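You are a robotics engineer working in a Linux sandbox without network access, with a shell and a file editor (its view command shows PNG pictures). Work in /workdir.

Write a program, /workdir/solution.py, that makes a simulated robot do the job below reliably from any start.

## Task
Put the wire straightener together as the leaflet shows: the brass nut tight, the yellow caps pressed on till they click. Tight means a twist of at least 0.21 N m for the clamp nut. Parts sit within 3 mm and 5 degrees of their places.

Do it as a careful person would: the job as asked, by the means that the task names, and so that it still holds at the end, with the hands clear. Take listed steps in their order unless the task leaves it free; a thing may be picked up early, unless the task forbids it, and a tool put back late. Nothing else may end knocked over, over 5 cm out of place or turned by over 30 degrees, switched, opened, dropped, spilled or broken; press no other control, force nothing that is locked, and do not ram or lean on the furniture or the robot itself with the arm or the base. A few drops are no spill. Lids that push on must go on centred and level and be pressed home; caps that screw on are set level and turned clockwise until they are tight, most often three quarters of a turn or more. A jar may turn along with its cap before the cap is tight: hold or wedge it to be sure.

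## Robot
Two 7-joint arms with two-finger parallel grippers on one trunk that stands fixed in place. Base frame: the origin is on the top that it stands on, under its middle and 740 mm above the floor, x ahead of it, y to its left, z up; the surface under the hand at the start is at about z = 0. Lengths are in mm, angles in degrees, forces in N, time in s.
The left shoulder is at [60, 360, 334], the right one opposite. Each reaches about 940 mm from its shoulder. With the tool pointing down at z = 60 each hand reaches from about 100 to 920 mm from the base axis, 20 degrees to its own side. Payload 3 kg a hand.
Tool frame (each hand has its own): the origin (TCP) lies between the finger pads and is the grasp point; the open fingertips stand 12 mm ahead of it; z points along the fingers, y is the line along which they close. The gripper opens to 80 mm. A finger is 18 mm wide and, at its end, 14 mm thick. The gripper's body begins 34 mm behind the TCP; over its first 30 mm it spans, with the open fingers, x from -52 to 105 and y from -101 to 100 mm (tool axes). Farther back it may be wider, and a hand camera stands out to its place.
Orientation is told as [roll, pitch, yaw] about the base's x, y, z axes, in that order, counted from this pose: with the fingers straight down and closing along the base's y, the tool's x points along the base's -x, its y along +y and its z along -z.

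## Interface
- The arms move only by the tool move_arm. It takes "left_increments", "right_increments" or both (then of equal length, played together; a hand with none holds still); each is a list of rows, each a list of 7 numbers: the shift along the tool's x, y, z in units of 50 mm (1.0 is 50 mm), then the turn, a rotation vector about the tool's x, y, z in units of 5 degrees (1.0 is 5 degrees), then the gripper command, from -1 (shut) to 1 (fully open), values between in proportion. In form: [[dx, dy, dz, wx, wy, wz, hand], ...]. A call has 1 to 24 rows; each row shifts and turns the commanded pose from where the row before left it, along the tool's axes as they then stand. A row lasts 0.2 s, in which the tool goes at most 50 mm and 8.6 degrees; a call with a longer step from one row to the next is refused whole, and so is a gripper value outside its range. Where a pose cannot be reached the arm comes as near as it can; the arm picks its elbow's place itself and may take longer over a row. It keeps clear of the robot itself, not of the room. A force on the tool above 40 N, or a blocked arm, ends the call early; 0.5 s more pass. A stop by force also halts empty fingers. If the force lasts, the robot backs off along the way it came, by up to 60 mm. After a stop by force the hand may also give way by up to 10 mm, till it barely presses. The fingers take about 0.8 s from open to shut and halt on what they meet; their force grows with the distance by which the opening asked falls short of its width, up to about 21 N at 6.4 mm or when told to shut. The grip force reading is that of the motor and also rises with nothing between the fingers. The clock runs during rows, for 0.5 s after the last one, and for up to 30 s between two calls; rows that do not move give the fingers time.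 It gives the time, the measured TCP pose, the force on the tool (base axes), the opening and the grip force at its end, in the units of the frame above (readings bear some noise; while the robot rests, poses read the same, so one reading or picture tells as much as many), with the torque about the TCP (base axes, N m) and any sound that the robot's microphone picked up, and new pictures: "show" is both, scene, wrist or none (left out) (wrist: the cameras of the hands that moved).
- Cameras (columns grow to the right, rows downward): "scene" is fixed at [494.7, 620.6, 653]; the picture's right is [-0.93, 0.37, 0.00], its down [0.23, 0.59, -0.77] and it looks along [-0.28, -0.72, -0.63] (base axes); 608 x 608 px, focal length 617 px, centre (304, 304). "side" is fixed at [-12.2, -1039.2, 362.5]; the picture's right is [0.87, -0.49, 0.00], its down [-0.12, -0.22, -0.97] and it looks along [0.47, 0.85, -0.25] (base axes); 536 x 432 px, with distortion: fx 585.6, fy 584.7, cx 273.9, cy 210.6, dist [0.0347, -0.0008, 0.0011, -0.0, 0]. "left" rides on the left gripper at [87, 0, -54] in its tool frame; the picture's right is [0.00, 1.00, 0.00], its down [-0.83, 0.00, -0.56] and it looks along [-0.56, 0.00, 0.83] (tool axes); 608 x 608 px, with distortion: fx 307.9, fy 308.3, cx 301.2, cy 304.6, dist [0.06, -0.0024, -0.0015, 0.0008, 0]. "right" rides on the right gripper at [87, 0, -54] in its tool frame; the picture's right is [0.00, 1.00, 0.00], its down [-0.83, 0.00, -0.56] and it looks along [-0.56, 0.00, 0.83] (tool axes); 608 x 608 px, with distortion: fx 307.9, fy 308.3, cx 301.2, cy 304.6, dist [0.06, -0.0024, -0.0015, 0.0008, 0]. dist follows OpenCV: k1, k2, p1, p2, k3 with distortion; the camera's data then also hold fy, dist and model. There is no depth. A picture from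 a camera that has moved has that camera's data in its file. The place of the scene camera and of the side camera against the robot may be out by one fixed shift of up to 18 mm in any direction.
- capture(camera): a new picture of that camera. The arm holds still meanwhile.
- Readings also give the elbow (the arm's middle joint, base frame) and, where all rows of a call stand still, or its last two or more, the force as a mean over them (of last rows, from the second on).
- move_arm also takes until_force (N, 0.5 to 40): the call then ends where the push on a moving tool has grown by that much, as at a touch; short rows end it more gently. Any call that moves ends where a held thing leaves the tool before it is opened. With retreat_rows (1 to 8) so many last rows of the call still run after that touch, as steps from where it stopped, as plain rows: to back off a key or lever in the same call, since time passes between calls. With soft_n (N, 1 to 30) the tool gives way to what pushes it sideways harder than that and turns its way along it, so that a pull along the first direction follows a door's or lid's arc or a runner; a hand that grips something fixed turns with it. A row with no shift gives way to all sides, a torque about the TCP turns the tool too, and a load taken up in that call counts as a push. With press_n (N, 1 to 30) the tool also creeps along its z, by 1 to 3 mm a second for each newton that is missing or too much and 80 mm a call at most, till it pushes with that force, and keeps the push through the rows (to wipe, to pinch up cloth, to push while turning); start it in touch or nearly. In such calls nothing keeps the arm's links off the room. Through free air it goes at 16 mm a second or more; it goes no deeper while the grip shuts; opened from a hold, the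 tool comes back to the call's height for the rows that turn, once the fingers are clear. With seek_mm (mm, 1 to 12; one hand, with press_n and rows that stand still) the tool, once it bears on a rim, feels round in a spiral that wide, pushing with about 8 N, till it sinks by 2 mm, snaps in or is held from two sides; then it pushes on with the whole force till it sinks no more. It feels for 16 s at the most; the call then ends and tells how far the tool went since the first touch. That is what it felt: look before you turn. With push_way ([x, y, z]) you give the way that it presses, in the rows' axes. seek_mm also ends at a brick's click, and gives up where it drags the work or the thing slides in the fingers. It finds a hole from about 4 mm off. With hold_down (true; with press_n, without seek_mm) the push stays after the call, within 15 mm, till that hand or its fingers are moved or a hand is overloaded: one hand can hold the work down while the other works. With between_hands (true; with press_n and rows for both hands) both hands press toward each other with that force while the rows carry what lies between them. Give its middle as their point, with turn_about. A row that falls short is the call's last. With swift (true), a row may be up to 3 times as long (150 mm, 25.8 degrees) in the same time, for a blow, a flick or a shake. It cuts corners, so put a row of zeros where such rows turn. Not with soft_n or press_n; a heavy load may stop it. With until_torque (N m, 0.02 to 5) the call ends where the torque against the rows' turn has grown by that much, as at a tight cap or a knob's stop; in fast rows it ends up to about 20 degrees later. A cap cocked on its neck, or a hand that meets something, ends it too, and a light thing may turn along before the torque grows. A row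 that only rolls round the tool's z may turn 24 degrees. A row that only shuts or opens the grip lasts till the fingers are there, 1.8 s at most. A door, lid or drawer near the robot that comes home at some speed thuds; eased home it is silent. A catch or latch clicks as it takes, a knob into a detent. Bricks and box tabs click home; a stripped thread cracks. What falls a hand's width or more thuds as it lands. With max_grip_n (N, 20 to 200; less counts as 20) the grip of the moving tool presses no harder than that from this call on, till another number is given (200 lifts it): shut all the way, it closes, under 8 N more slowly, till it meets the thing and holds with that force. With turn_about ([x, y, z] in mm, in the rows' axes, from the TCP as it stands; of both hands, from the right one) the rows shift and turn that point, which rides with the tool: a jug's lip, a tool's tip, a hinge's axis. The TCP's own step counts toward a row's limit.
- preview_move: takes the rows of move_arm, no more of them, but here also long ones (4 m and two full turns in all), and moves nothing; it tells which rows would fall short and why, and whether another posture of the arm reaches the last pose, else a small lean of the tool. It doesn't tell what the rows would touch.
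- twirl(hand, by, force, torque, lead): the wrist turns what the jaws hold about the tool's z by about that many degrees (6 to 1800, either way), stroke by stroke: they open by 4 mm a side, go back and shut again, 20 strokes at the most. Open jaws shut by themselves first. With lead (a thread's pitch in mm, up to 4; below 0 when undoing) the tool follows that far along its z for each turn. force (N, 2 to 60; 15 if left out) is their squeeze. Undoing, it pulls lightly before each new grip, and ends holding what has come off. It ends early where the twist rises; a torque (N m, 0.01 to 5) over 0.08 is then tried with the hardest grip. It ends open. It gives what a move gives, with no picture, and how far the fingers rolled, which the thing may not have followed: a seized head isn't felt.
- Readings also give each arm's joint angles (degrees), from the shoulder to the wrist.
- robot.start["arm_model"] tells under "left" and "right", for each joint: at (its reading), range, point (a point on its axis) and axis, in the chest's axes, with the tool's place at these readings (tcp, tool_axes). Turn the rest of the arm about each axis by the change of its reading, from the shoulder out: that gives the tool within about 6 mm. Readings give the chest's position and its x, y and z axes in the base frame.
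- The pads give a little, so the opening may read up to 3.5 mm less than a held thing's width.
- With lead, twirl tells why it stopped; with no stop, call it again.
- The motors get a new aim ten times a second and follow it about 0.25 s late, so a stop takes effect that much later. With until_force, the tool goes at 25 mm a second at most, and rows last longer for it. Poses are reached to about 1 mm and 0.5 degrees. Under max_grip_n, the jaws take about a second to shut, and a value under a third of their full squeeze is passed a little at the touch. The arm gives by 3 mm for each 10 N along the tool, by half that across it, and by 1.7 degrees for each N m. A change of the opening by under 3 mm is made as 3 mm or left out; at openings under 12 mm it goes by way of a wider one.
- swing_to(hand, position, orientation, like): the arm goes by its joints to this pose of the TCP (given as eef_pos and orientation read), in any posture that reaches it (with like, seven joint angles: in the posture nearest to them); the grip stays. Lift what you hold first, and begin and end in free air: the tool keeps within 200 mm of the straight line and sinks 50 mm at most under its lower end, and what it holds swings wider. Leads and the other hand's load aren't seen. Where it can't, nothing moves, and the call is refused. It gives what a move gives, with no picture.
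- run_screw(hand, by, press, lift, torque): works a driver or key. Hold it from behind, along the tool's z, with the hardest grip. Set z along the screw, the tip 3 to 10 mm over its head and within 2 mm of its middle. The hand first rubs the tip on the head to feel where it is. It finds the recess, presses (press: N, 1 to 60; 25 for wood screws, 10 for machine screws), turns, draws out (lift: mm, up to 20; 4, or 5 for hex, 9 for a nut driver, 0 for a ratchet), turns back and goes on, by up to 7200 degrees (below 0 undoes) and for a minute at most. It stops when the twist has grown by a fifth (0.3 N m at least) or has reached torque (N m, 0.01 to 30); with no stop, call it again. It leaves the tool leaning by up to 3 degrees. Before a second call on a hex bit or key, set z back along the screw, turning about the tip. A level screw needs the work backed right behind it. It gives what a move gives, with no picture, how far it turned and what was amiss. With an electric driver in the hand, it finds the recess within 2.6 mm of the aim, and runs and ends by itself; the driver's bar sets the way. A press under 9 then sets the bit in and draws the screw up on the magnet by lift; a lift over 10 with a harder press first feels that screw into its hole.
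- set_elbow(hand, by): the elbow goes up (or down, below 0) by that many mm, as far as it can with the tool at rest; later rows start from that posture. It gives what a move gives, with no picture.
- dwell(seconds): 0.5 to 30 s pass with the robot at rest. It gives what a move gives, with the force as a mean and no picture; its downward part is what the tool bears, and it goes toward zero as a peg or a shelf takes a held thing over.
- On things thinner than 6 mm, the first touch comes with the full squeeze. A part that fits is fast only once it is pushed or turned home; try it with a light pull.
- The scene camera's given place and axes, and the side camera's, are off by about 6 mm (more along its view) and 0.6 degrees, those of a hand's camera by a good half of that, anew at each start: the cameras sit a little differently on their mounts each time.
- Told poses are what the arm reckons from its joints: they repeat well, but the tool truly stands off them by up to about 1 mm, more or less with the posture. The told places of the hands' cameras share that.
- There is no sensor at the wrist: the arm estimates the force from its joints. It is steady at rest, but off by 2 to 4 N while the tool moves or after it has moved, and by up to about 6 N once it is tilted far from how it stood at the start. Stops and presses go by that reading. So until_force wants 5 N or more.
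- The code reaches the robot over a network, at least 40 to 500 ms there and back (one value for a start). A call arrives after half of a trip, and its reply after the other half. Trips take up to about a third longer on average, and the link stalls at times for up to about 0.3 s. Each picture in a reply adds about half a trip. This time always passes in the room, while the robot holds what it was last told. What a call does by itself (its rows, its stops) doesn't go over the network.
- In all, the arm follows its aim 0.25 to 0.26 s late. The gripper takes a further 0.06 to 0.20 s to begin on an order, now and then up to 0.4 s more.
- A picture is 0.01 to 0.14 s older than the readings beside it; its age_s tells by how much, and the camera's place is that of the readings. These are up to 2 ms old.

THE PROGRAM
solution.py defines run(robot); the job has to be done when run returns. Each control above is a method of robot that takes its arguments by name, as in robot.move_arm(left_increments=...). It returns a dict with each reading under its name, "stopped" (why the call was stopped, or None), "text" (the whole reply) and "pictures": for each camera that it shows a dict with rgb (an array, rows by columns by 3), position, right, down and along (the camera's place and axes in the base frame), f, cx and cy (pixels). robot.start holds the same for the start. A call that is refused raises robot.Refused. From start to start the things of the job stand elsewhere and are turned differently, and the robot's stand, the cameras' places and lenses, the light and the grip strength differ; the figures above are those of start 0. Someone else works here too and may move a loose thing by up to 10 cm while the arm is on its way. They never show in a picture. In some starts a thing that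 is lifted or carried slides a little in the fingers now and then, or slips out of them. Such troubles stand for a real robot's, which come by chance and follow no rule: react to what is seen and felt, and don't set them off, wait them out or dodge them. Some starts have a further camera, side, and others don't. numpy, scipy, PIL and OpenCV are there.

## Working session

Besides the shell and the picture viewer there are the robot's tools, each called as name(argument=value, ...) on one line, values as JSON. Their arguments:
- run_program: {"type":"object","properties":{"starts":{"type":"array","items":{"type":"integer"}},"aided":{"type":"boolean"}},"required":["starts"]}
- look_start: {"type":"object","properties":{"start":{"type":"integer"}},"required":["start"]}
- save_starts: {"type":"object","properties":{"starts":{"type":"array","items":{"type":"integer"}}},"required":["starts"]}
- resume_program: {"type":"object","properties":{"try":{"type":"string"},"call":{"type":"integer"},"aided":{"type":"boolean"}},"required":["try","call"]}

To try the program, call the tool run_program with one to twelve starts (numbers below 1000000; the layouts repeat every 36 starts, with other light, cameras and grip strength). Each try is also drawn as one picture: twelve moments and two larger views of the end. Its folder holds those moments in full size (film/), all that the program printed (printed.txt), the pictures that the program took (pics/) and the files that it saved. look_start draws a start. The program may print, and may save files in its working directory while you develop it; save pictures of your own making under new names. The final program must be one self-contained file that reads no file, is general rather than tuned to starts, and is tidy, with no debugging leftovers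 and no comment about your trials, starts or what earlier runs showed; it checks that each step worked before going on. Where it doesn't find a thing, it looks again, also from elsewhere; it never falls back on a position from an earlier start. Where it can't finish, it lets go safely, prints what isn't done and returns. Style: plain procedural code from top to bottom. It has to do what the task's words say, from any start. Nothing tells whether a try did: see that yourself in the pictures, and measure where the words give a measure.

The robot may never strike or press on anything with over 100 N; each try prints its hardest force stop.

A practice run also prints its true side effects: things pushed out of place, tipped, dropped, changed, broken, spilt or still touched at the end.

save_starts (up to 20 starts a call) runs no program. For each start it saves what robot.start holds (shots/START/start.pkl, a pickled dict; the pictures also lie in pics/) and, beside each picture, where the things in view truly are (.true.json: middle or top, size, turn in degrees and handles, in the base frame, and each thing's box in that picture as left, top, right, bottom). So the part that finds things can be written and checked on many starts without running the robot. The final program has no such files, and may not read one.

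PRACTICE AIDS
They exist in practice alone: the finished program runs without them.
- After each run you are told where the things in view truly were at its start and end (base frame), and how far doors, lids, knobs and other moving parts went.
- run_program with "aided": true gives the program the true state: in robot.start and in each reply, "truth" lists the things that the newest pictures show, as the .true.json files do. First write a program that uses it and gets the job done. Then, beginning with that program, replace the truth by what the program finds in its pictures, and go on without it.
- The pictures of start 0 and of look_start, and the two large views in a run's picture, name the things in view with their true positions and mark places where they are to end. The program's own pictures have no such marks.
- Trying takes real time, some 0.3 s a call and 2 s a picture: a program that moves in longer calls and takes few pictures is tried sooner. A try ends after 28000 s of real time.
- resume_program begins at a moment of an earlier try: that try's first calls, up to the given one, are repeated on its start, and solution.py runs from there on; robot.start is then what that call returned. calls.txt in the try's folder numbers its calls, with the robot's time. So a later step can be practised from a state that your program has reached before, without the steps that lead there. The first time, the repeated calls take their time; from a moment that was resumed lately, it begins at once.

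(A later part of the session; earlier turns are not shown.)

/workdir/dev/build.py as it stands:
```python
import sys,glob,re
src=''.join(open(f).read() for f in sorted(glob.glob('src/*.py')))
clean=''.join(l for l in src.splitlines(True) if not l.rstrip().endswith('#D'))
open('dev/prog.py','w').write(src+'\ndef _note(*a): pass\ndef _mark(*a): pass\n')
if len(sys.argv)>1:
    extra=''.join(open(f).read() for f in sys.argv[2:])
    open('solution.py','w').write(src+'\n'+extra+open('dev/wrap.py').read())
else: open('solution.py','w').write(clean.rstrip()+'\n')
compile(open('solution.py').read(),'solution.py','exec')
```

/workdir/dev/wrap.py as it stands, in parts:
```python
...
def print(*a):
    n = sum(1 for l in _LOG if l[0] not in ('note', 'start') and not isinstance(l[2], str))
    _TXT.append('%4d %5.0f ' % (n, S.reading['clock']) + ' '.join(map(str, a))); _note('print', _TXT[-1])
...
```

```bash
cd /workdir && export OMP_NUM_THREADS=1 && python3 dev/build.py && cp solution.py dev/solution_067.py && wc solution.py && grep -n -E '#D|_mark|_TXT|truth|open\(|pickle' solution.py | head; python3 -c "import ast;ast.parse(open('/workdir/solution.py').read());print('ok')"; diff dev/solution_064.py solution.py | head -200
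```

```text
 1825 10889 80907 solution.py
ok
1085a1086,1095
> def match_plate(view):
>     """The plate's pose in a picture from a camera that may sit well off its told place, and the share matched."""
>     fits = []
>     for x, y in grid([0, -14, 14], [0, -14, 14]):
>         fits.append(fit(view, SHAPES["plate"], frame(x, y) @ S.plate, [6, 6, 6, 1, 1, 1], [14, 9, 5, 3, 2]))
>         if fits[-1][1] > 0.55:
>             break
>     return max(fits, key=lambda f: f[1])
> 
> 
1087c1097,1100
<     """The camera's true seat on the hand, and the plate's pose, that agree best with all these pictures."""
---
>     """Finds the camera's true seat on the hand, and the plate's pose, that agree best with all these pictures.
> 
>     Each round matches the plate anew from the result of the last, which puts a misread picture right.
>     """
1088a1102
>     mount, plate = S.mount[hand], S.plate
1090,1095d1103
<     seen = []
<     for view in views:
<         pose, share = fit(view, SHAPES["plate"], S.plate, [6, 6, 6, 1, 1, 1], [14, 9, 5, 3, 2])
<         if share > 0.4:
<             seen.append((view, project(view, apply(pose, marks))))
<     mount = S.mount[hand]
1098,1105c1106,1116
<         S.mount[hand] = mount @ nudge(step[:6])
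<         points = apply(S.plate @ nudge(step[6:]), marks)
<         height = S.plate[2, 3] + step[8]
<         return np.r_[np.ravel([project(view, points) - pixels for view, pixels in seen]) / 2,
<                      step[:6] / [3, 3, 3, 0.4, 0.4, 0.4], step[6:] / [9, 9, 9, 0.2, 0.2, 2], height]
< 
<     step = least_squares(misses, np.zeros(12)).x
<     S.mount[hand], S.plate = mount @ nudge(step[:6]), S.plate @ nudge(step[6:])
---
>         S.mount[hand], S.plate = mount @ nudge(step[:6]), plate @ nudge(step[6:])
>         return np.r_[np.ravel([project(view, apply(S.plate, marks)) - pixels for view, pixels in seen]) / 2,
>                      step[:6] / [3, 3, 3, 0.4, 0.4, 0.4], step[6:] / [9, 9, 9, 0.2, 0.2, 2], S.plate[2, 3]]
> 
>     step = np.zeros(12)
>     for _ in range(3):
>         fits = [match_plate(view) for view in views]
>         least = max(0.4, 0.65 * max(share for _, share in fits))
>         seen = [(view, project(view, apply(pose, marks))) for view, (pose, share) in zip(views, fits) if share > least]
>         step = least_squares(misses, step, loss="soft_l1").x
>         misses(step)
1445a1457,1458
>         if handicap and best > 0.7:
>             break
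1450,1451d1462
<         if best > 0.7:
<             break
```

run_program(starts=[128,129,130,131,132,133,134,135,136,137,138,139], aided=false)

```text
start 128: the program ran to its end; ended at 827 s after 462 calls; force stops 1, the hardest at 40 N; side effects: none; picture: runs/067_start128/film.png
truly, at the start (base frame, mm): roller slide middle [116.0, -169.0, 19.0], turned 177.0 degrees; grooved roller middle [212.0, 109.0, 8.0], turned -90.0 degrees; grooved roller middle [210.0, 245.0, 8.0], turned -65.0 degrees; grooved roller middle [344.0, 310.0, 8.0], turned 155.0 degrees; grooved roller middle [440.0, 368.0, 8.0], turned -90.0 degrees; grooved roller middle [439.0, 95.0, 8.0], turned 109.0 degrees; wire guide middle [359.0, 167.0, 17.0], turned -153.0 degrees; wire guide middle [477.0, 309.0, 17.0], turned 66.0 degrees; clamp nut middle [422.0, -334.0, 18.0], turned -31.0 degrees; stud cap middle [206.0, -86.0, 8.0], turned -148.0 degrees; stud cap middle [413.0, -392.0, 8.0], turned -81.0 degrees; stud cap middle [304.0, -441.0, 8.0], turned 24.0 degrees; stud cap middle [364.0, -253.0, 8.0], turned -139.0 degrees; stud cap middle [398.0, -124.0, 8.0], turned 128.0 degrees; leaflet middle [631.0, -67.0, 133.0], turned -91.0 degrees
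truly, at the end (base frame, mm): roller slide middle [344.0, -50.0, 35.0], turned -90.0 degrees; grooved roller middle [327.0, -81.0, 36.0], turned 165.0 degrees; grooved roller middle [327.0, -18.0, 36.0], turned -170.0 degrees; grooved roller middle [291.0, 14.0, 36.0], turned -144.0 degrees; grooved roller middle [291.0, -50.0, 36.0], turned -105.0 degrees; grooved roller middle [291.0, -114.0, 36.0], turned 19.0 degrees; wire guide middle [309.0, 68.0, 33.0], turned -90.0 degrees; wire guide middle [309.0, -168.0, 33.0], turned 90.0 degrees; clamp nut middle [360.0, -50.0, 46.0], turned -60.0 degrees; stud cap middle [291.0, -50.0, 52.0], turned -178.0 degrees; stud cap middle [291.0, 14.0, 52.0], turned -19.0 degrees; stud cap middle [327.0, -18.0, 52.0], turned 145.0 degrees; stud cap middle [291.0, -114.0, 52.0], turned -138.0 degrees; stud cap middle [327.0, -82.0, 52.0], turned 172.0 degrees
The wire straightener is assembled.

start 129: the program ran to its end; ended at 759 s after 470 calls; force stops 0; side effects: none; picture: runs/067_start129/film.png
truly, at the start (base frame, mm): roller slide middle [452.0, -309.0, 19.0], turned -172.0 degrees; grooved roller middle [459.0, 323.0, 8.0], turned -86.0 degrees; grooved roller middle [255.0, 402.0, 8.0], turned 68.0 degrees; grooved roller middle [462.0, 242.0, 8.0], turned -180.0 degrees; grooved roller middle [422.0, 78.0, 8.0], turned 85.0 degrees; grooved roller middle [264.0, 580.0, 8.0], turned -13.0 degrees; wire guide middle [197.0, 187.0, 17.0], turned 49.0 degrees; wire guide middle [410.0, 546.0, 17.0], turned 47.0 degrees; clamp nut middle [481.0, 29.0, 18.0], turned 16.0 degrees; stud cap middle [294.0, -144.0, 8.0], turned 69.0 degrees; stud cap middle [377.0, -187.0, 8.0],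 turned -14.0 degrees; stud cap middle [478.0, 111.0, 8.0], turned 56.0 degrees; stud cap middle [427.0, 185.0, 8.0], turned -58.0 degrees; stud cap middle [215.0, 133.0, 8.0], turned -31.0 degrees; leaflet middle [630.0, 85.0, 133.0], turned -87.0 degrees; leaflet middle [921.0, 150.0, 133.0], turned 90.0 degrees
truly, at the end (base frame, mm): roller slide middle [344.0, 150.0, 35.0], turned -90.0 degrees; grooved roller middle [291.0, 150.0, 36.0], turned -101.0 degrees; grooved roller middle [327.0, 182.0, 36.0], turned 8.0 degrees; grooved roller middle [291.0, 86.0, 36.0], turned -149.0 degrees; grooved roller middle [291.0, 214.0, 36.0], turned -155.0 degrees; grooved roller middle [327.0, 118.0, 36.0], turned -58.0 degrees; wire guide middle [309.0, 268.0, 33.0], turned -90.0 degrees; wire guide middle [309.0, 32.0, 33.0], turned -90.0 degrees; clamp nut middle [360.0, 150.0, 46.0], turned 49.0 degrees; stud cap middle [327.0, 182.0, 52.0], turned 100.0 degrees; stud cap middle [327.0, 118.0, 52.0], turned 20.0 degrees; stud cap middle [291.0, 86.0, 52.0], turned 86.0 degrees; stud cap middle [291.0, 150.0, 52.0], turned 2.0 degrees; stud cap middle [291.0, 214.0, 52.0], turned 60.0 degrees
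The wire straightener is assembled.

start 130: the program ran to its end; ended at 956 s after 570 calls; force stops 0; side effects: none; picture: runs/067_start130/film.png
truly, at the start (base frame, mm): roller slide middle [393.0, -278.0, 19.0], turned -172.0 degrees; grooved roller middle [207.0, 336.0, 8.0], turned -38.0 degrees; grooved roller middle [313.0, 232.0, 8.0], turned -1.0 degrees; grooved roller middle [393.0, 252.0, 8.0], turned 170.0 degrees; grooved roller middle [369.0, 82.0, 8.0], turned -173.0 degrees; grooved roller middle [250.0, 430.0, 8.0], turned 9.0 degrees; wire guide middle [424.0, 80.0, 17.0], turned 79.0 degrees; wire guide middle [59.0, 74.0, 17.0], turned -72.0 degrees; clamp nut middle [259.0, -209.0, 18.0], turned 130.0 degrees; stud cap middle [183.0, -249.0, 8.0], turned -128.0 degrees; stud cap middle [380.0, -44.0, 8.0], turned -131.0 degrees; stud cap middle [310.0, -363.0, 8.0], turned -60.0 degrees; stud cap middle [393.0, -208.0, 8.0], turned 32.0 degrees; stud cap middle [390.0, -353.0, 8.0], turned 153.0 degrees; leaflet middle [580.0, -36.0, 133.0], turned -93.0 degrees; leaflet middle [871.0, 0.0, 133.0], turned 90.0 degrees
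truly, at the end (base frame, mm): roller slide middle [294.0, 0.0, 35.0], turned -90.0 degrees; grooved roller middle [277.0, 32.0, 36.0], turned -24.0 degrees; grooved roller middle [241.0, 64.0, 36.0], turned 59.0 degrees; grooved roller middle [241.0, 0.0, 36.0], turned 125.0 degrees; grooved roller middle [241.0, -64.0, 36.0], turned 67.0 degrees; grooved roller middle [277.0, -32.0, 36.0], turned 24.0 degrees; wire guide middle [259.0, -118.0, 33.0], turned 90.0 degrees; wire guide middle [259.0, 118.0, 33.0], turned -90.0 degrees; clamp nut middle [310.0, 0.0, 46.0], turned 117.0 degrees; stud cap middle [277.0, 32.0, 52.0], turned -83.0 degrees; stud cap middle [241.0, 64.0, 52.0], turned -86.0 degrees; stud cap middle [241.0, -64.0, 52.0], turned -46.0 degrees; stud cap middle [277.0, -32.0, 52.0], turned 2.0 degrees; stud cap middle [241.0, 0.0, 52.0], turned 153.0 degrees
The wire straightener is assembled.

start 131: the program ran to its end; ended at 885 s after 502 calls; force stops 0; side effects: none; picture: runs/067_start131/film.png
truly, at the start (base frame, mm): roller slide middle [469.0, -452.0, 19.0], turned 150.0 degrees; grooved roller middle [123.0, 98.0, 8.0], turned -19.0 degrees; grooved roller middle [454.0, 372.0, 8.0], turned -10.0 degrees; grooved roller middle [607.0, 164.0, 8.0], turned -70.0 degrees; grooved roller middle [260.0, 168.0, 8.0], turned 81.0 degrees; grooved roller middle [239.0, 29.0, 8.0], turned -106.0 degrees; wire guide middle [523.0, 267.0, 17.0], turned -131.0 degrees; wire guide middle [452.0, 122.0, 17.0], turned -164.0 degrees; clamp nut middle [321.0, -296.0, 18.0], turned -171.0 degrees; stud cap middle [422.0, -295.0, 8.0], turned 179.0 degrees; stud cap middle [172.0, -165.0, 8.0], turned -51.0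 degrees; stud cap middle [375.0, -327.0, 8.0], turned 170.0 degrees; stud cap middle [440.0, -228.0, 8.0], turned -22.0 degrees; stud cap middle [248.0, -47.0, 8.0], turned 37.0 degrees; leaflet middle [618.0, -98.0, 133.0], turned -92.0 degrees
truly, at the end (base frame, mm): roller slide middle [344.0, -50.0, 35.0], turned -90.0 degrees; grooved roller middle [327.0, -82.0, 36.0], turned -95.0 degrees; grooved roller middle [291.0, -114.0, 36.0], turned -129.0 degrees; grooved roller middle [327.0, -18.0, 36.0], turned -130.0 degrees; grooved roller middle [291.0, 14.0, 36.0], turned 127.0 degrees; grooved roller middle [291.0, -50.0, 36.0], turned -121.0 degrees; wire guide middle [309.0, 68.0, 33.0], turned -90.0 degrees; wire guide middle [309.0, -168.0, 33.0], turned 90.0 degrees; clamp nut middle [360.0, -50.0, 46.0], turned 174.0 degrees; stud cap middle [327.0, -82.0, 52.0], turned 149.0 degrees; stud cap middle [291.0, -114.0, 52.0], turned -35.0 degrees; stud cap middle [291.0, 14.0, 52.0], turned -160.0 degrees; stud cap middle [291.0, -50.0, 52.0], turned -37.0 degrees; stud cap middle [327.0, -18.0, 52.0], turned -24.0 degrees
The wire straightener is assembled.

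start 132: the program ran to its end; ended at 933 s after 557 calls; force stops 1, the hardest at 40 N; side effects: none; picture: runs/067_start132/film.png
truly, at the start (base frame, mm): roller slide middle [475.0, -381.0, 19.0], turned -118.0 degrees; grooved roller middle [199.0, -33.0, 8.0], turned -11.0 degrees; grooved roller middle [554.0, 234.0, 8.0], turned -104.0 degrees; grooved roller middle [421.0, 155.0, 8.0], turned -157.0 degrees; grooved roller middle [401.0, 298.0, 8.0], turned 144.0 degrees; grooved roller middle [287.0, 207.0, 8.0], turned 131.0 degrees; wire guide middle [243.0, 345.0, 17.0], turned -148.0 degrees; wire guide middle [444.0, -122.0, 17.0], turned 43.0 degrees; clamp nut middle [263.0, -444.0, 18.0], turned 39.0 degrees; stud cap middle [355.0, -402.0, 8.0], turned 94.0 degrees; stud cap middle [391.0, -320.0, 8.0], turned 93.0 degrees; stud cap middle [215.0, -237.0, 8.0], turned 66.0 degrees; stud cap middle [474.0, -60.0, 8.0], turned 137.0 degrees; stud cap middle [368.0, -252.0, 8.0], turned 129.0 degrees; leaflet middle [630.0, -38.0, 133.0], turned -88.0 degrees; leaflet middle [921.0, -50.0, 133.0], turned 90.0 degrees
truly, at the end (base frame, mm): roller slide middle [344.0, -50.0, 35.0], turned -90.0 degrees; grooved roller middle [291.0, -50.0, 36.0], turned 8.0 degrees; grooved roller middle [291.0, 14.0, 36.0], turned -119.0 degrees; grooved roller middle [291.0, -114.0, 36.0], turned 108.0 degrees; grooved roller middle [327.0, -82.0, 36.0], turned 83.0 degrees; grooved roller middle [327.0, -18.0, 36.0], turned 57.0 degrees; wire guide middle [309.0, 68.0, 33.0], turned 90.0 degrees; wire guide middle [309.0, -168.0, 33.0], turned 90.0 degrees; clamp nut middle [360.0, -50.0, 46.0], turned 87.0 degrees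; stud cap middle [327.0, -18.0, 52.0], turned -161.0 degrees; stud cap middle [291.0, -50.0, 52.0], turned 92.0 degrees; stud cap middle [327.0, -82.0, 52.0], turned 80.0 degrees; stud cap middle [291.0, 14.0, 52.0], turned 111.0 degrees; stud cap middle [291.0, -114.0, 52.0], turned 129.0 degrees
A roller slipped out of the fingers.
The wire straightener is assembled.

start 133: the program ran to its end; ended at 797 s after 464 calls; force stops 0; side effects: none; picture: runs/067_start133/film.png
truly, at the start (base frame, mm): roller slide middle [449.0, -298.0, 19.0], turned -73.0 degrees; grooved roller middle [223.0, -88.0, 8.0], turned 55.0 degrees; grooved roller middle [346.0, 163.0, 8.0], turned 179.0 degrees; grooved roller middle [141.0, -26.0, 8.0], turned -37.0 degrees; grooved roller middle [483.0, 39.0, 8.0], turned -54.0 degrees; grooved roller middle [258.0, 194.0, 8.0], turned 63.0 degrees; wire guide middle [217.0, 68.0, 17.0], turned 32.0 degrees; wire guide middle [294.0, 351.0, 17.0], turned -140.0 degrees; clamp nut middle [208.0, -222.0, 18.0], turned -7.0 degrees; stud cap middle [422.0, 28.0, 8.0], turned -43.0 degrees; stud cap middle [279.0, -271.0, 8.0], turned 132.0 degrees; stud cap middle [157.0, -200.0, 8.0], turned -128.0 degrees; stud cap middle [295.0, -211.0, 8.0], turned -118.0 degrees; stud cap middle [430.0, -48.0, 8.0], turned -56.0 degrees; leaflet middle [631.0, 16.0, 133.0], turned -89.0 degrees; leaflet middle [921.0, -50.0, 133.0], turned 90.0 degrees
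truly, at the end (base frame, mm): roller slide middle [344.0, -50.0, 35.0], turned -90.0 degrees; grooved roller middle [291.0, -50.0, 36.0], turned 55.0 degrees; grooved roller middle [327.0, -82.0, 36.0], turned 118.0 degrees; grooved roller middle [291.0, 14.0, 36.0], turned -36.0 degrees; grooved roller middle [291.0, -114.0, 36.0], turned -159.0 degrees; grooved roller middle [327.0, -18.0, 36.0], turned -11.0 degrees; wire guide middle [309.0, -168.0, 33.0], turned 90.0 degrees; wire guide middle [309.0, 68.0, 33.0], turned -90.0 degrees; clamp nut middle [360.0, -50.0, 46.0], turned 58.0 degrees; stud cap middle [291.0, 14.0, 52.0], turned -103.0 degrees; stud cap middle [291.0, -50.0, 52.0], turned 163.0 degrees; stud cap middle [327.0, -82.0, 52.0], turned -127.0 degrees; stud cap middle [327.0, -18.0, 52.0], turned -89.0 degrees; stud cap middle [291.0, -114.0, 52.0], turned -69.0 degrees
The wire straightener is assembled.

start 134: the program ran to its end; ended at 889 s after 474 calls; force stops 0; side effects: none; picture: runs/067_start134/film.png
truly, at the start (base frame, mm): roller slide middle [288.0, -527.0, 19.0], turned -14.0 degrees; grooved roller middle [200.0, 14.0, 8.0], turned -11.0 degrees; grooved roller middle [299.0, 208.0, 8.0], turned -10.0 degrees; grooved roller middle [243.0, 267.0, 8.0], turned 3.0 degrees; grooved roller middle [118.0, 186.0, 8.0], turned 98.0 degrees; grooved roller middle [370.0, 228.0, 8.0], turned -84.0 degrees; wire guide middle [376.0, 117.0, 17.0], turned -125.0 degrees; wire guide middle [103.0, -50.0, 17.0], turned -79.0 degrees; clamp nut middle [190.0, -161.0, 18.0], turned -100.0 degrees; stud cap middle [356.0, -218.0, 8.0], turned 43.0 degrees; stud cap middle [463.0, 23.0, 8.0], turned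 162.0 degrees; stud cap middle [295.0, -246.0, 8.0], turned 165.0 degrees; stud cap middle [444.0, -169.0, 8.0], turned -27.0 degrees; stud cap middle [335.0, -334.0, 8.0], turned -37.0 degrees; leaflet middle [643.0, -115.0, 133.0], turned -91.0 degrees; leaflet middle [921.0, -50.0, 133.0], turned 90.0 degrees
truly, at the end (base frame, mm): roller slide middle [344.0, -50.0, 35.0], turned -90.0 degrees; grooved roller middle [291.0, -114.0, 36.0], turned -71.0 degrees; grooved roller middle [291.0, 14.0, 36.0], turned 50.0 degrees; grooved roller middle [327.0, -18.0, 36.0], turned -101.0 degrees; grooved roller middle [327.0, -82.0, 36.0], turned 8.0 degrees; grooved roller middle [291.0, -50.0, 36.0], turned -128.0 degrees; wire guide middle [309.0, -168.0, 33.0], turned -89.0 degrees; wire guide middle [309.0, 68.0, 33.0], turned 90.0 degrees; clamp nut middle [360.0, -50.0, 46.0], turned -112.0 degrees; stud cap middle [327.0, -18.0, 52.0], turned 74.0 degrees; stud cap middle [327.0, -82.0, 52.0], turned 102.0 degrees; stud cap middle [291.0, -50.0, 52.0], turned -180.0 degrees; stud cap middle [291.0, -114.0, 52.0], turned -27.0 degrees; stud cap middle [291.0, 14.0, 52.0], turned -22.0 degrees
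The wire straightener is assembled.

start 135: the program ran to its end; ended at 763 s after 446 calls; force stops 0; side effects: none; picture: runs/067_start135/film.png
truly, at the start (base frame, mm): roller slide middle [357.0, -263.0, 19.0], turned -153.0 degrees; grooved roller middle [294.0, 441.0, 8.0], turned -70.0 degrees; grooved roller middle [532.0, 204.0, 8.0], turned 49.0 degrees; grooved roller middle [316.0, 247.0, 8.0], turned 18.0 degrees; grooved roller middle [457.0, 20.0, 8.0], turned 165.0 degrees; grooved roller middle [329.0, 318.0, 8.0], turned -123.0 degrees; wire guide middle [343.0, 141.0, 17.0], turned -131.0 degrees; wire guide middle [154.0, 51.0, 17.0], turned 3.0 degrees; clamp nut middle [452.0, -171.0, 18.0], turned -57.0 degrees; stud cap middle [244.0, -259.0, 8.0], turned 157.0 degrees; stud cap middle [182.0, -101.0, 8.0], turned -66.0 degrees; stud cap middle [439.0, -78.0, 8.0], turned 61.0 degrees; stud cap middle [142.0, -186.0, 8.0], turned 120.0 degrees; stud cap middle [235.0, -351.0, 8.0], turned 86.0 degrees; leaflet middle [630.0, -72.0, 133.0], turned -91.0 degrees; leaflet middle [921.0, -50.0, 133.0], turned 90.0 degrees
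truly, at the end (base frame, mm): roller slide middle [344.0, -50.0, 35.0], turned -90.0 degrees; grooved roller middle [327.0, -18.0, 36.0], turned -85.0 degrees; grooved roller middle [291.0, -114.0, 36.0], turned -56.0 degrees; grooved roller middle [291.0, 14.0, 36.0], turned 78.0 degrees; grooved roller middle [291.0, -50.0, 36.0], turned 180.0 degrees; grooved roller middle [327.0, -82.0, 36.0], turned 162.0 degrees; wire guide middle [309.0, -168.0, 33.0], turned -90.0 degrees; wire guide middle [309.0, 68.0, 33.0], turned -89.0 degrees; clamp nut middle [360.0, -50.0, 46.0], turned -85.0 degrees; stud cap middle [291.0, 14.0, 52.0], turned -159.0 degrees; stud cap middle [291.0, -50.0, 52.0], turned -82.0 degrees; stud cap middle [291.0, -114.0, 52.0], turned 47.0 degrees; stud cap middle [327.0, -82.0, 52.0], turned 103.0 degrees; stud cap middle [327.0, -18.0, 52.0], turned 176.0 degrees
The wire straightener is assembled.

start 136: the program ran to its end; ended at 965 s after 624 calls; force stops 0; side effects: none; picture: runs/067_start136/film.png
truly, at the start (base frame, mm): roller slide middle [439.0, -42.0, 19.0], turned 58.0 degrees; grooved roller middle [174.0, -11.0, 8.0], turned 41.0 degrees; grooved roller middle [361.0, 254.0, 8.0], turned -69.0 degrees; grooved roller middle [260.0, 362.0, 8.0], turned 131.0 degrees; grooved roller middle [171.0, 94.0, 8.0], turned 177.0 degrees; grooved roller middle [218.0, 176.0, 8.0], turned -110.0 degrees; wire guide middle [433.0, 70.0, 17.0], turned -112.0 degrees; wire guide middle [508.0, 243.0, 17.0], turned -162.0 degrees; clamp nut middle [199.0, -365.0, 18.0], turned 75.0 degrees; stud cap middle [580.0, -437.0, 8.0], turned 146.0 degrees; stud cap middle [201.0, -91.0, 8.0], turned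 -43.0 degrees; stud cap middle [253.0, -483.0, 8.0], turned 129.0 degrees; stud cap middle [307.0, -276.0, 8.0], turned 27.0 degrees; stud cap middle [379.0, -259.0, 8.0], turned 146.0 degrees; leaflet middle [623.0, -63.0, 133.0], turned -93.0 degrees
truly, at the end (base frame, mm): roller slide middle [344.0, -51.0, 35.0], turned -90.0 degrees; grooved roller middle [291.0, -114.0, 36.0], turned -20.0 degrees; grooved roller middle [291.0, 14.0, 36.0], turned -9.0 degrees; grooved roller middle [327.0, -18.0, 36.0], turned -4.0 degrees; grooved roller middle [327.0, -83.0, 36.0], turned 101.0 degrees; grooved roller middle [291.0, -50.0, 36.0], turned -172.0 degrees; wire guide middle [309.0, 68.0, 33.0], turned -90.0 degrees; wire guide middle [309.0, -168.0, 33.0], turned 90.0 degrees; clamp nut middle [360.0, -50.0, 46.0], turned -180.0 degrees; stud cap middle [327.0, -83.0, 52.0], turned -80.0 degrees; stud cap middle [291.0, 14.0, 52.0], turned -72.0 degrees; stud cap middle [327.0, -19.0, 52.0], turned -125.0 degrees; stud cap middle [291.0, -50.0, 52.0], turned 42.0 degrees; stud cap middle [291.0, -114.0, 52.0], turned 148.0 degrees
The wire straightener is assembled.

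start 137: the program ran to its end; ended at 881 s after 563 calls; force stops 0; side effects: none; picture: runs/067_start137/film.png
truly, at the start (base frame, mm): roller slide middle [270.0, -24.0, 19.0], turned 153.0 degrees; grooved roller middle [212.0, 489.0, 8.0], turned 9.0 degrees; grooved roller middle [311.0, 471.0, 8.0], turned 122.0 degrees; grooved roller middle [92.0, 569.0, 8.0], turned 104.0 degrees; grooved roller middle [406.0, 318.0, 8.0], turned 15.0 degrees; grooved roller middle [198.0, 367.0, 8.0], turned -177.0 degrees; wire guide middle [307.0, 534.0, 17.0], turned -129.0 degrees; wire guide middle [260.0, 430.0, 17.0], turned -2.0 degrees; clamp nut middle [103.0, 67.0, 18.0], turned -170.0 degrees; stud cap middle [445.0, -34.0, 8.0], turned 150.0 degrees; stud cap middle [393.0, 167.0, 8.0], turned -172.0 degrees; stud cap middle [167.0, 72.0, 8.0], turned 20.0 degrees; stud cap middle [380.0, -145.0, 8.0], turned 176.0 degrees; stud cap middle [404.0, -195.0, 8.0], turned 127.0 degrees; leaflet middle [583.0, 211.0, 133.0], turned -88.0 degrees; leaflet middle [871.0, 200.0, 133.0], turned 90.0 degrees
truly, at the end (base frame, mm): roller slide middle [294.0, 200.0, 35.0], turned -90.0 degrees; grooved roller middle [277.0, 168.0, 36.0], turned -81.0 degrees; grooved roller middle [241.0, 200.0, 36.0], turned 47.0 degrees; grooved roller middle [241.0, 264.0, 36.0], turned 104.0 degrees; grooved roller middle [241.0, 136.0, 36.0], turned 30.0 degrees; grooved roller middle [278.0, 232.0, 36.0], turned 18.0 degrees; wire guide middle [259.0, 82.0, 33.0], turned 90.0 degrees; wire guide middle [260.0, 318.0, 33.0], turned 90.0 degrees; clamp nut middle [310.0, 200.0, 46.0], turned -18.0 degrees; stud cap middle [241.0, 136.0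, 52.0], turned 179.0 degrees; stud cap middle [241.0, 200.0, 52.0], turned -129.0 degrees; stud cap middle [277.0, 232.0, 52.0], turned 64.0 degrees; stud cap middle [241.0, 264.0, 52.0], turned -153.0 degrees; stud cap middle [277.0, 168.0, 52.0], turned 173.0 degrees
The wire straightener is assembled.

start 138: the program ran to its end; ended at 982 s after 476 calls; force stops 0; side effects: none; picture: runs/067_start138/film.png
truly, at the start (base frame, mm): roller slide middle [136.0, -184.0, 19.0], turned -128.0 degrees; grooved roller middle [252.0, 200.0, 8.0], turned 45.0 degrees; grooved roller middle [158.0, 162.0, 8.0], turned 163.0 degrees; grooved roller middle [408.0, 109.0, 8.0], turned 105.0 degrees; grooved roller middle [350.0, 220.0, 8.0], turned 135.0 degrees; grooved roller middle [311.0, 304.0, 8.0], turned 164.0 degrees; wire guide middle [366.0, -331.0, 17.0], turned 54.0 degrees; wire guide middle [186.0, -90.0, 17.0], turned 124.0 degrees; clamp nut middle [438.0, -178.0, 18.0], turned 4.0 degrees; stud cap middle [439.0, -74.0, 8.0], turned -58.0 degrees; stud cap middle [313.0, -393.0, 8.0], turned 56.0 degrees; stud cap middle [279.0, -263.0, 8.0], turned -150.0 degrees; stud cap middle [253.0, -347.0, 8.0], turned -12.0 degrees; stud cap middle [374.0, -112.0, 8.0], turned 172.0 degrees; leaflet middle [594.0, -57.0, 133.0], turned -90.0 degrees; leaflet middle [871.0, -100.0, 133.0], turned 90.0 degrees
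truly, at the end (base frame, mm): roller slide middle [294.0, -99.0, 35.0], turned -91.0 degrees; grooved roller middle [241.0, -36.0, 36.0], turned 90.0 degrees; grooved roller middle [277.0, -131.0, 36.0], turned 84.0 degrees; grooved roller middle [241.0, -164.0, 36.0], turned 15.0 degrees; grooved roller middle [241.0, -100.0, 36.0], turned 150.0 degrees; grooved roller middle [277.0, -67.0, 36.0], turned 89.0 degrees; wire guide middle [259.0, -218.0, 33.0], turned 91.0 degrees; wire guide middle [259.0, 18.0, 33.0], turned -90.0 degrees; clamp nut middle [310.0, -100.0, 46.0], turned -54.0 degrees; stud cap middle [241.0, -100.0, 52.0], turned -106.0 degrees; stud cap middle [241.0, -164.0, 52.0], turned 56.0 degrees; stud cap middle [277.0, -67.0, 52.0], turned -120.0 degrees; stud cap middle [277.0, -131.0, 52.0], turned 48.0 degrees; stud cap middle [241.0, -36.0, 52.0], turned 143.0 degrees
The wire straightener is assembled.

start 139: the program ran to its end; ended at 1104 s after 599 calls; force stops 0; side effects: none; picture: runs/067_start139/film.png
truly, at the start (base frame, mm): roller slide middle [191.0, -82.0, 19.0], turned -41.0 degrees; grooved roller middle [573.0, 376.0, 8.0], turned 155.0 degrees; grooved roller middle [372.0, 273.0, 8.0], turned -35.0 degrees; grooved roller middle [466.0, 151.0, 8.0], turned -112.0 degrees; grooved roller middle [186.0, 90.0, 8.0], turned 83.0 degrees; grooved roller middle [314.0, 413.0, 8.0], turned 16.0 degrees; wire guide middle [124.0, 128.0, 17.0], turned -156.0 degrees; wire guide middle [370.0, 347.0, 17.0], turned -136.0 degrees; clamp nut middle [452.0, -340.0, 18.0], turned 169.0 degrees; stud cap middle [448.0, 82.0, 8.0], turned -164.0 degrees; stud cap middle [447.0, -267.0, 8.0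], turned 13.0 degrees; stud cap middle [383.0, -220.0, 8.0], turned -118.0 degrees; stud cap middle [472.0, -12.0, 8.0], turned 163.0 degrees; stud cap middle [182.0, -256.0, 8.0], turned -60.0 degrees; leaflet middle [645.0, -11.0, 133.0], turned -90.0 degrees
truly, at the end (base frame, mm): roller slide middle [344.0, 50.0, 35.0], turned -90.0 degrees; grooved roller middle [327.0, 18.0, 36.0], turned -107.0 degrees; grooved roller middle [291.0, -14.0, 36.0], turned -36.0 degrees; grooved roller middle [291.0, 50.0, 36.0], turned -142.0 degrees; grooved roller middle [291.0, 114.0, 36.0], turned 173.0 degrees; grooved roller middle [327.0, 82.0, 36.0], turned 2.0 degrees; wire guide middle [309.0, 168.0, 33.0], turned 90.0 degrees; wire guide middle [309.0, -68.0, 33.0], turned -90.0 degrees; clamp nut middle [360.0, 50.0, 46.0], turned -128.0 degrees; stud cap middle [327.0, 18.0, 52.0], turned -164.0 degrees; stud cap middle [291.0, 50.0, 52.0], turned 13.0 degrees; stud cap middle [291.0, -14.0, 52.0], turned -118.0 degrees; stud cap middle [291.0, 114.0, 52.0], turned -167.0 degrees; stud cap middle [327.0, 82.0, 52.0], turned 76.0 degrees
The wire straightener is assembled.
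```

View /workdir/runs/067_start132/film.png

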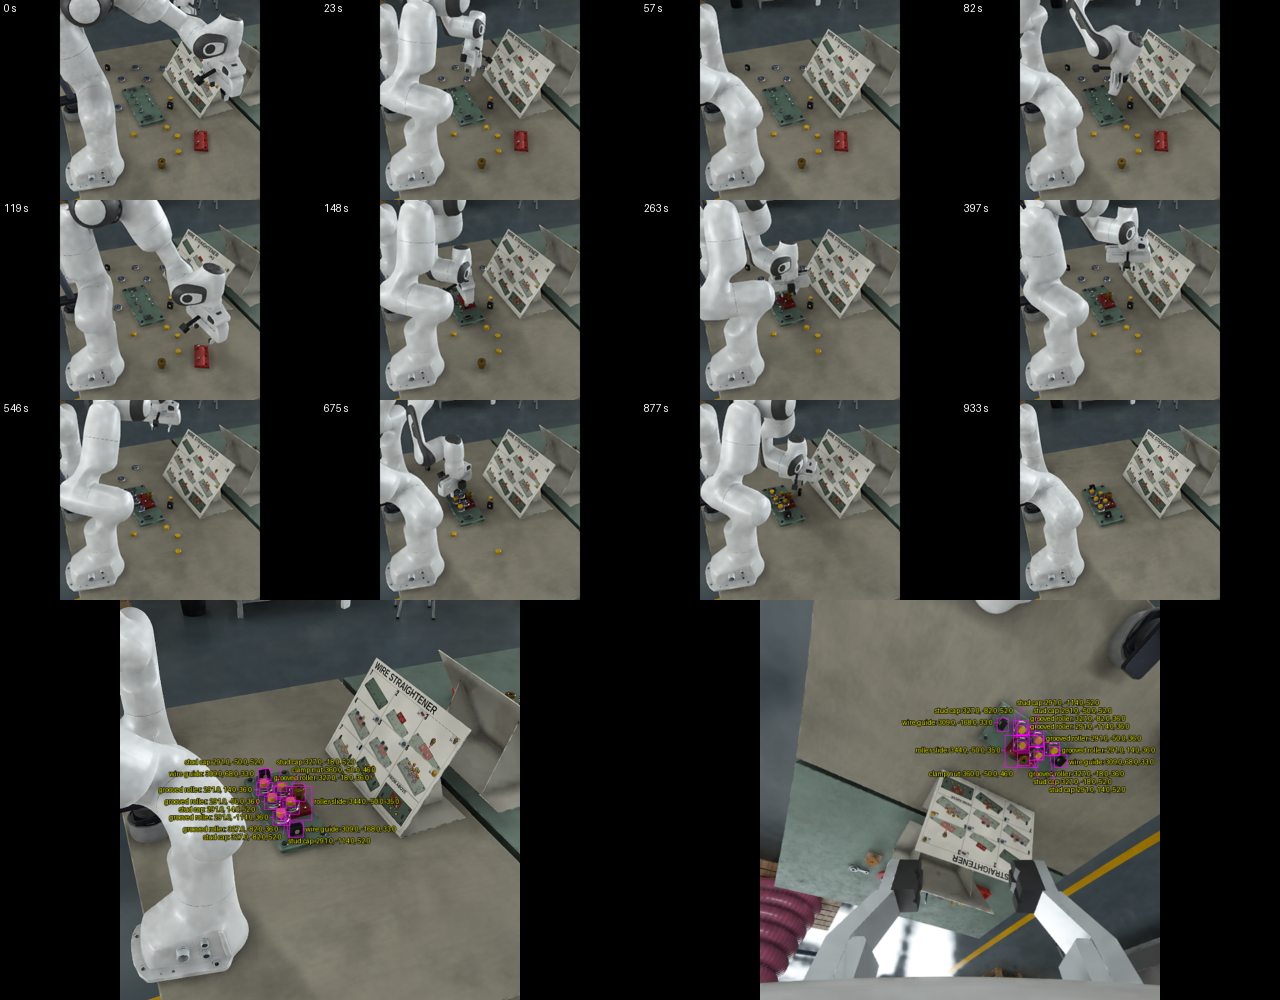

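```bash
cd /workdir && cmp solution.py dev/solution_067.py && echo same; for s in $(seq 128 139); do echo -n "$s: "; tr '\n' '|' < runs/067_start$s/printed.txt; echo; done; ls runs/067_start132; grep -n -i -E 'trial|start [0-9]|run [0-9]|earlier|debug|todo|imwrite|np\.load|np\.save|import ' solution.py; python3 -m pyflakes solution.py 2>&1 | head; grep -n 'print(' solution.py; awk 'length>120' solution.py | wc -l; head -30 runs/067_start132/calls.txt | cut -c1-200
```

```text
same
128: The wire straightener is assembled.|
129: The wire straightener is assembled.|
130: The wire straightener is assembled.|
131: The wire straightener is assembled.|
132: A roller slipped out of the fingers.|The wire straightener is assembled.|
133: The wire straightener is assembled.|
134: The wire straightener is assembled.|
135: The wire straightener is assembled.|
136: The wire straightener is assembled.|
137: The wire straightener is assembled.|
138: The wire straightener is assembled.|
139: The wire straightener is assembled.|
calls.txt
film
film.png
pics
printed.txt
solution.py
6:from types import SimpleNamespace
8:import cv2
9:import numpy as np
10:from scipy.ndimage import map_coordinates
11:from scipy.optimize import least_squares
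12:from scipy.spatial.distance import cdist
13:from scipy.spatial.transform import Rotation
1453:    trials = [(sunk, 0, sliding, 0) for sunk in (0, 3, 6, 9)]
1454:    trials += [(sunk, tipped, loose, 0.2) for tipped in (0, 7, -7, 16, -16, 26, -26) for sunk in (0, 4)]
1456:    for sunk, tipped, doubt, handicap in trials:
python3.13: No module named pyflakes
1737:            print(f"A {part.kind} slipped out of the fingers.")
1825:    print(f"Not done: {trouble}. Still to fit: {left_over}." if trouble else "The wire straightener is assembled.")
0
1 1.4 s move_arm
2 2.7 s move_arm
3 4.2 s swing_to
4 5.6 s swing_to
5 7.2 s swing_to
6 8.7 s swing_to
7 8.9 s capture
8 10.3 s swing_to
9 11.6 s swing_to
10 12.9 s swing_to
11 14.2 s swing_to
12 14.4 s capture
13 16.7 s swing_to
14 18.3 s swing_to
15 19.9 s swing_to
16 21.4 s swing_to
17 22.9 s swing_to
18 23.1 s capture
19 24.7 s swing_to
20 26.1 s swing_to
21 26.3 s capture
22 28.0 s swing_to
23 29.5 s swing_to
24 31.1 s swing_to
25 31.3 s capture
26 32.9 s swing_to
27 34.2 s swing_to
28 34.4 s capture
29 36.1 s swing_to
30 37.6 s swing_to
```

```bash
cd /workdir && for s in 128 132; do echo == $s; grep -v -E '^[0-9]+ [0-9.]+ s [a-z_]+$' runs/067_start$s/calls.txt | head; awk '{print $4}' runs/067_start$s/calls.txt | sort | uniq -c; done; grep -n -A45 '^def tighten' solution.py; sed -n 1715,1825p solution.py
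```

```text
== 128
     91 capture
    212 move_arm
    157 swing_to
      2 twirl
== 132
    109 capture
    250 move_arm
    196 swing_to
      2 twirl
1598:def tighten(part, seat):
1599-    """Runs the nut down its thread and pulls it up, till it is seen to stand on the slide after that."""
1600-    hand, yaw = part.hand, yaw_of(tool_pose(part.hand))
1601-    height, over = REST["nut"], None
1602-    for _ in range(8):
1603-        low, stopped = height < 1.6, None
1604-        if low:
1605-            pull_up(hand, over, max(height, 0))
1606-            height = 0
1607-        else:
1608-            by = min(1800, 360 * (height - 0.5) / PITCH)
1609-            stopped = note_reply(S.robot.twirl(hand=hand, by=by, force=15, torque=0.35, lead=PITCH))
1610-            S.opening[hand] = width(hand)
1611-            if stopped and "shut on nothing" in stopped:
1612-                return
1613-            height -= PITCH * abs(S.reading["fingers rolled"]) / 360
1614-        seen, place = height_seen(hand, "nut", seat, height)
1615-        height = height if seen is None else seen
1616-        if low and height < 1:
1617-            return
1618-        over = frame(*raised(place, height + 31)[:3, 3], yaw) @ DOWN
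1619-        straddle(hand, over)
1620-        if stopped and "torque asked" in stopped and height > 1.6:
1621-            note_reply(S.robot.twirl(hand=hand, by=-360, force=15, lead=-PITCH))
1622-
1623-
1624-def bring_to_seat(part, seat, way):
1625-    """Sets a held part on its seat; tells whether it got there."""
1626-    hand, S.clicked = part.hand, False
1627-    if not travel(hand, way.q):
1628-        return False
1629-    hover = tool_pose(hand)
1630-    turned = turned_toward(part, seat, np.linalg.inv(S.plate) @ hover @ np.linalg.inv(part.grip))
1631-    for _ in range(3):
1632-        if lower_onto(part, turned):
1633-            return True
1634-        move(hand, hover, 10)
1635-        if not holding(part):
1636-            break
1637-    return False
1638-
1639-
1640-def sits_right(hand, kind, seat):
1641-    """Tells whether a part is home, a cap only after its click; one that isn't seen to be is pressed on first."""
1642-    forces, allowed = ((30, 40, 40, 15), 2.0) if kind == "cap" else ((15,), 1.2)
1643-    for force in forces:
    note_stray(views)
    S.refuted = []


def search(kind):
    """Looks all over the table and the plate for a part of this kind."""
    views = []
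    for hand in HANDS:
        views += sweep(hand, SWEEP + WIDER_SWEEP, lambda: not missing(kind))
    if missing(kind):
        note_stray(views + look_round(HANDS[0], S.plate))


def empty_hand(part):
    """Frees the hand after a mishap; what is still in it is put on a free place or, failing that, set down below."""
    hand = part.hand
    play(hand, np.zeros((4, 6)))
    part.width = max(width(hand), 10)
    if not set_aside(part):
        if holding(part):
            move(hand, raised(tool_pose(hand), 12 - tool_pose(hand)[2, 3]), 4, until_force=6)
        else:
            print(f"A {part.kind} slipped out of the fingers.")
        let_go(part)
        set_jaws(hand, 60)


def carry_out(plan, seat):
    """Brings the plan's part to its seat or to a free place; tells whether it is fitted."""
    part = plan.part
    if take(plan):
        if not plan.seat:
            put_down(part, plan.put)
        elif bring_to_seat(part, seat, plan.put):
            return make_fast(part, seat)
    if not S.held:
        return False
    empty_hand(part)
    if not plan.seat or apart(tool_pose(plan.hand), S.plate @ seat) > 25:
        return False
    if landed(plan.hand, part.kind, seat):
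        return True
    # A guide that stands cocked in its socket hardly shows in a picture, so the fingers feel for it.
    S.whim = 0.0
    rescue = part.kind == "guide" and relay_for([new_part("guide", raised(S.plate @ seat, 5), (0, 25))])
    return bool(rescue) and carry_out(rescue, seat)


def install(kind, seat):
    """Fits a part of this kind on its seat, moving or turning it first where that is needed; tells whether it did."""
    S.shunned, S.wariness = [], 2.0
    for attempt in range(14):
        S.whim = min(15.0 * attempt, 60.0)
        if not any(part.kind == kind for part in S.loose):
            search(kind)
        if not any(part.kind == kind for part in S.loose):
            return False
        plan = make_plan(kind, seat)
        if plan is None:
            if S.wariness <= -2:
                return False
            S.shunned, S.wariness = [], -2.0
            continue
        if carry_out(plan, seat):
            S.fitted.append(new_part(kind, S.plate @ seat))
            return True
        S.loose = [part for part in S.loose if not is_stray(part)]
        if not all_found():
            find_again(plan.hand)
    return False


def begin(robot):
    """Sets up what is known of the robot, of the things on the table and of the attempts that failed."""
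    S.robot, S.reading = robot, robot.start
    S.model = {h: {k: np.array(v) for k, v in robot.start["arm_model"][h].items()} for h in HANDS}
    S.chest = np.array(robot.start["chest position"], float)
    S.opening = {h: 80.0 for h in HANDS}
    S.mount = {h: told_mount(h) for h in HANDS}
    S.tint = {}
    S.plate = S.leaflet = None
    S.loose, S.held, S.fitted = [], [], []
    S.clicked = False
    S.random = np.random.default_rng(0)
    S.whim = 0.0        # weight of chance in the choice of a grip, so that a new attempt differs from the last
    S.wariness = 2.0    # room to be kept from the trunk
    S.shunned = []      # postures that a hand failed to reach
    S.refuted = []      # parts that a close look didn't bear out


def assemble():
    """Goes through the leaflet's steps; returns what is amiss, if anything."""
    while len(S.fitted) < len(STEPS):
        kind, seat = STEPS[len(S.fitted)]
        if not install(kind, frame(*seat)):
            return f"the {kind} could not be fitted"
    return None


def run(robot):
    begin(robot)
    try:
        trouble = survey() or assemble()
    except robot.Refused as refusal:
        trouble = f"a call was refused ({refusal})"
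        for part in S.held:
            empty_hand(part)
    for hand in HANDS:
        park(hand)
    left_over = ", ".join(kind for kind, _ in STEPS[len(S.fitted):])
    print(f"Not done: {trouble}. Still to fit: {left_over}." if trouble else "The wire straightener is assembled.")
```

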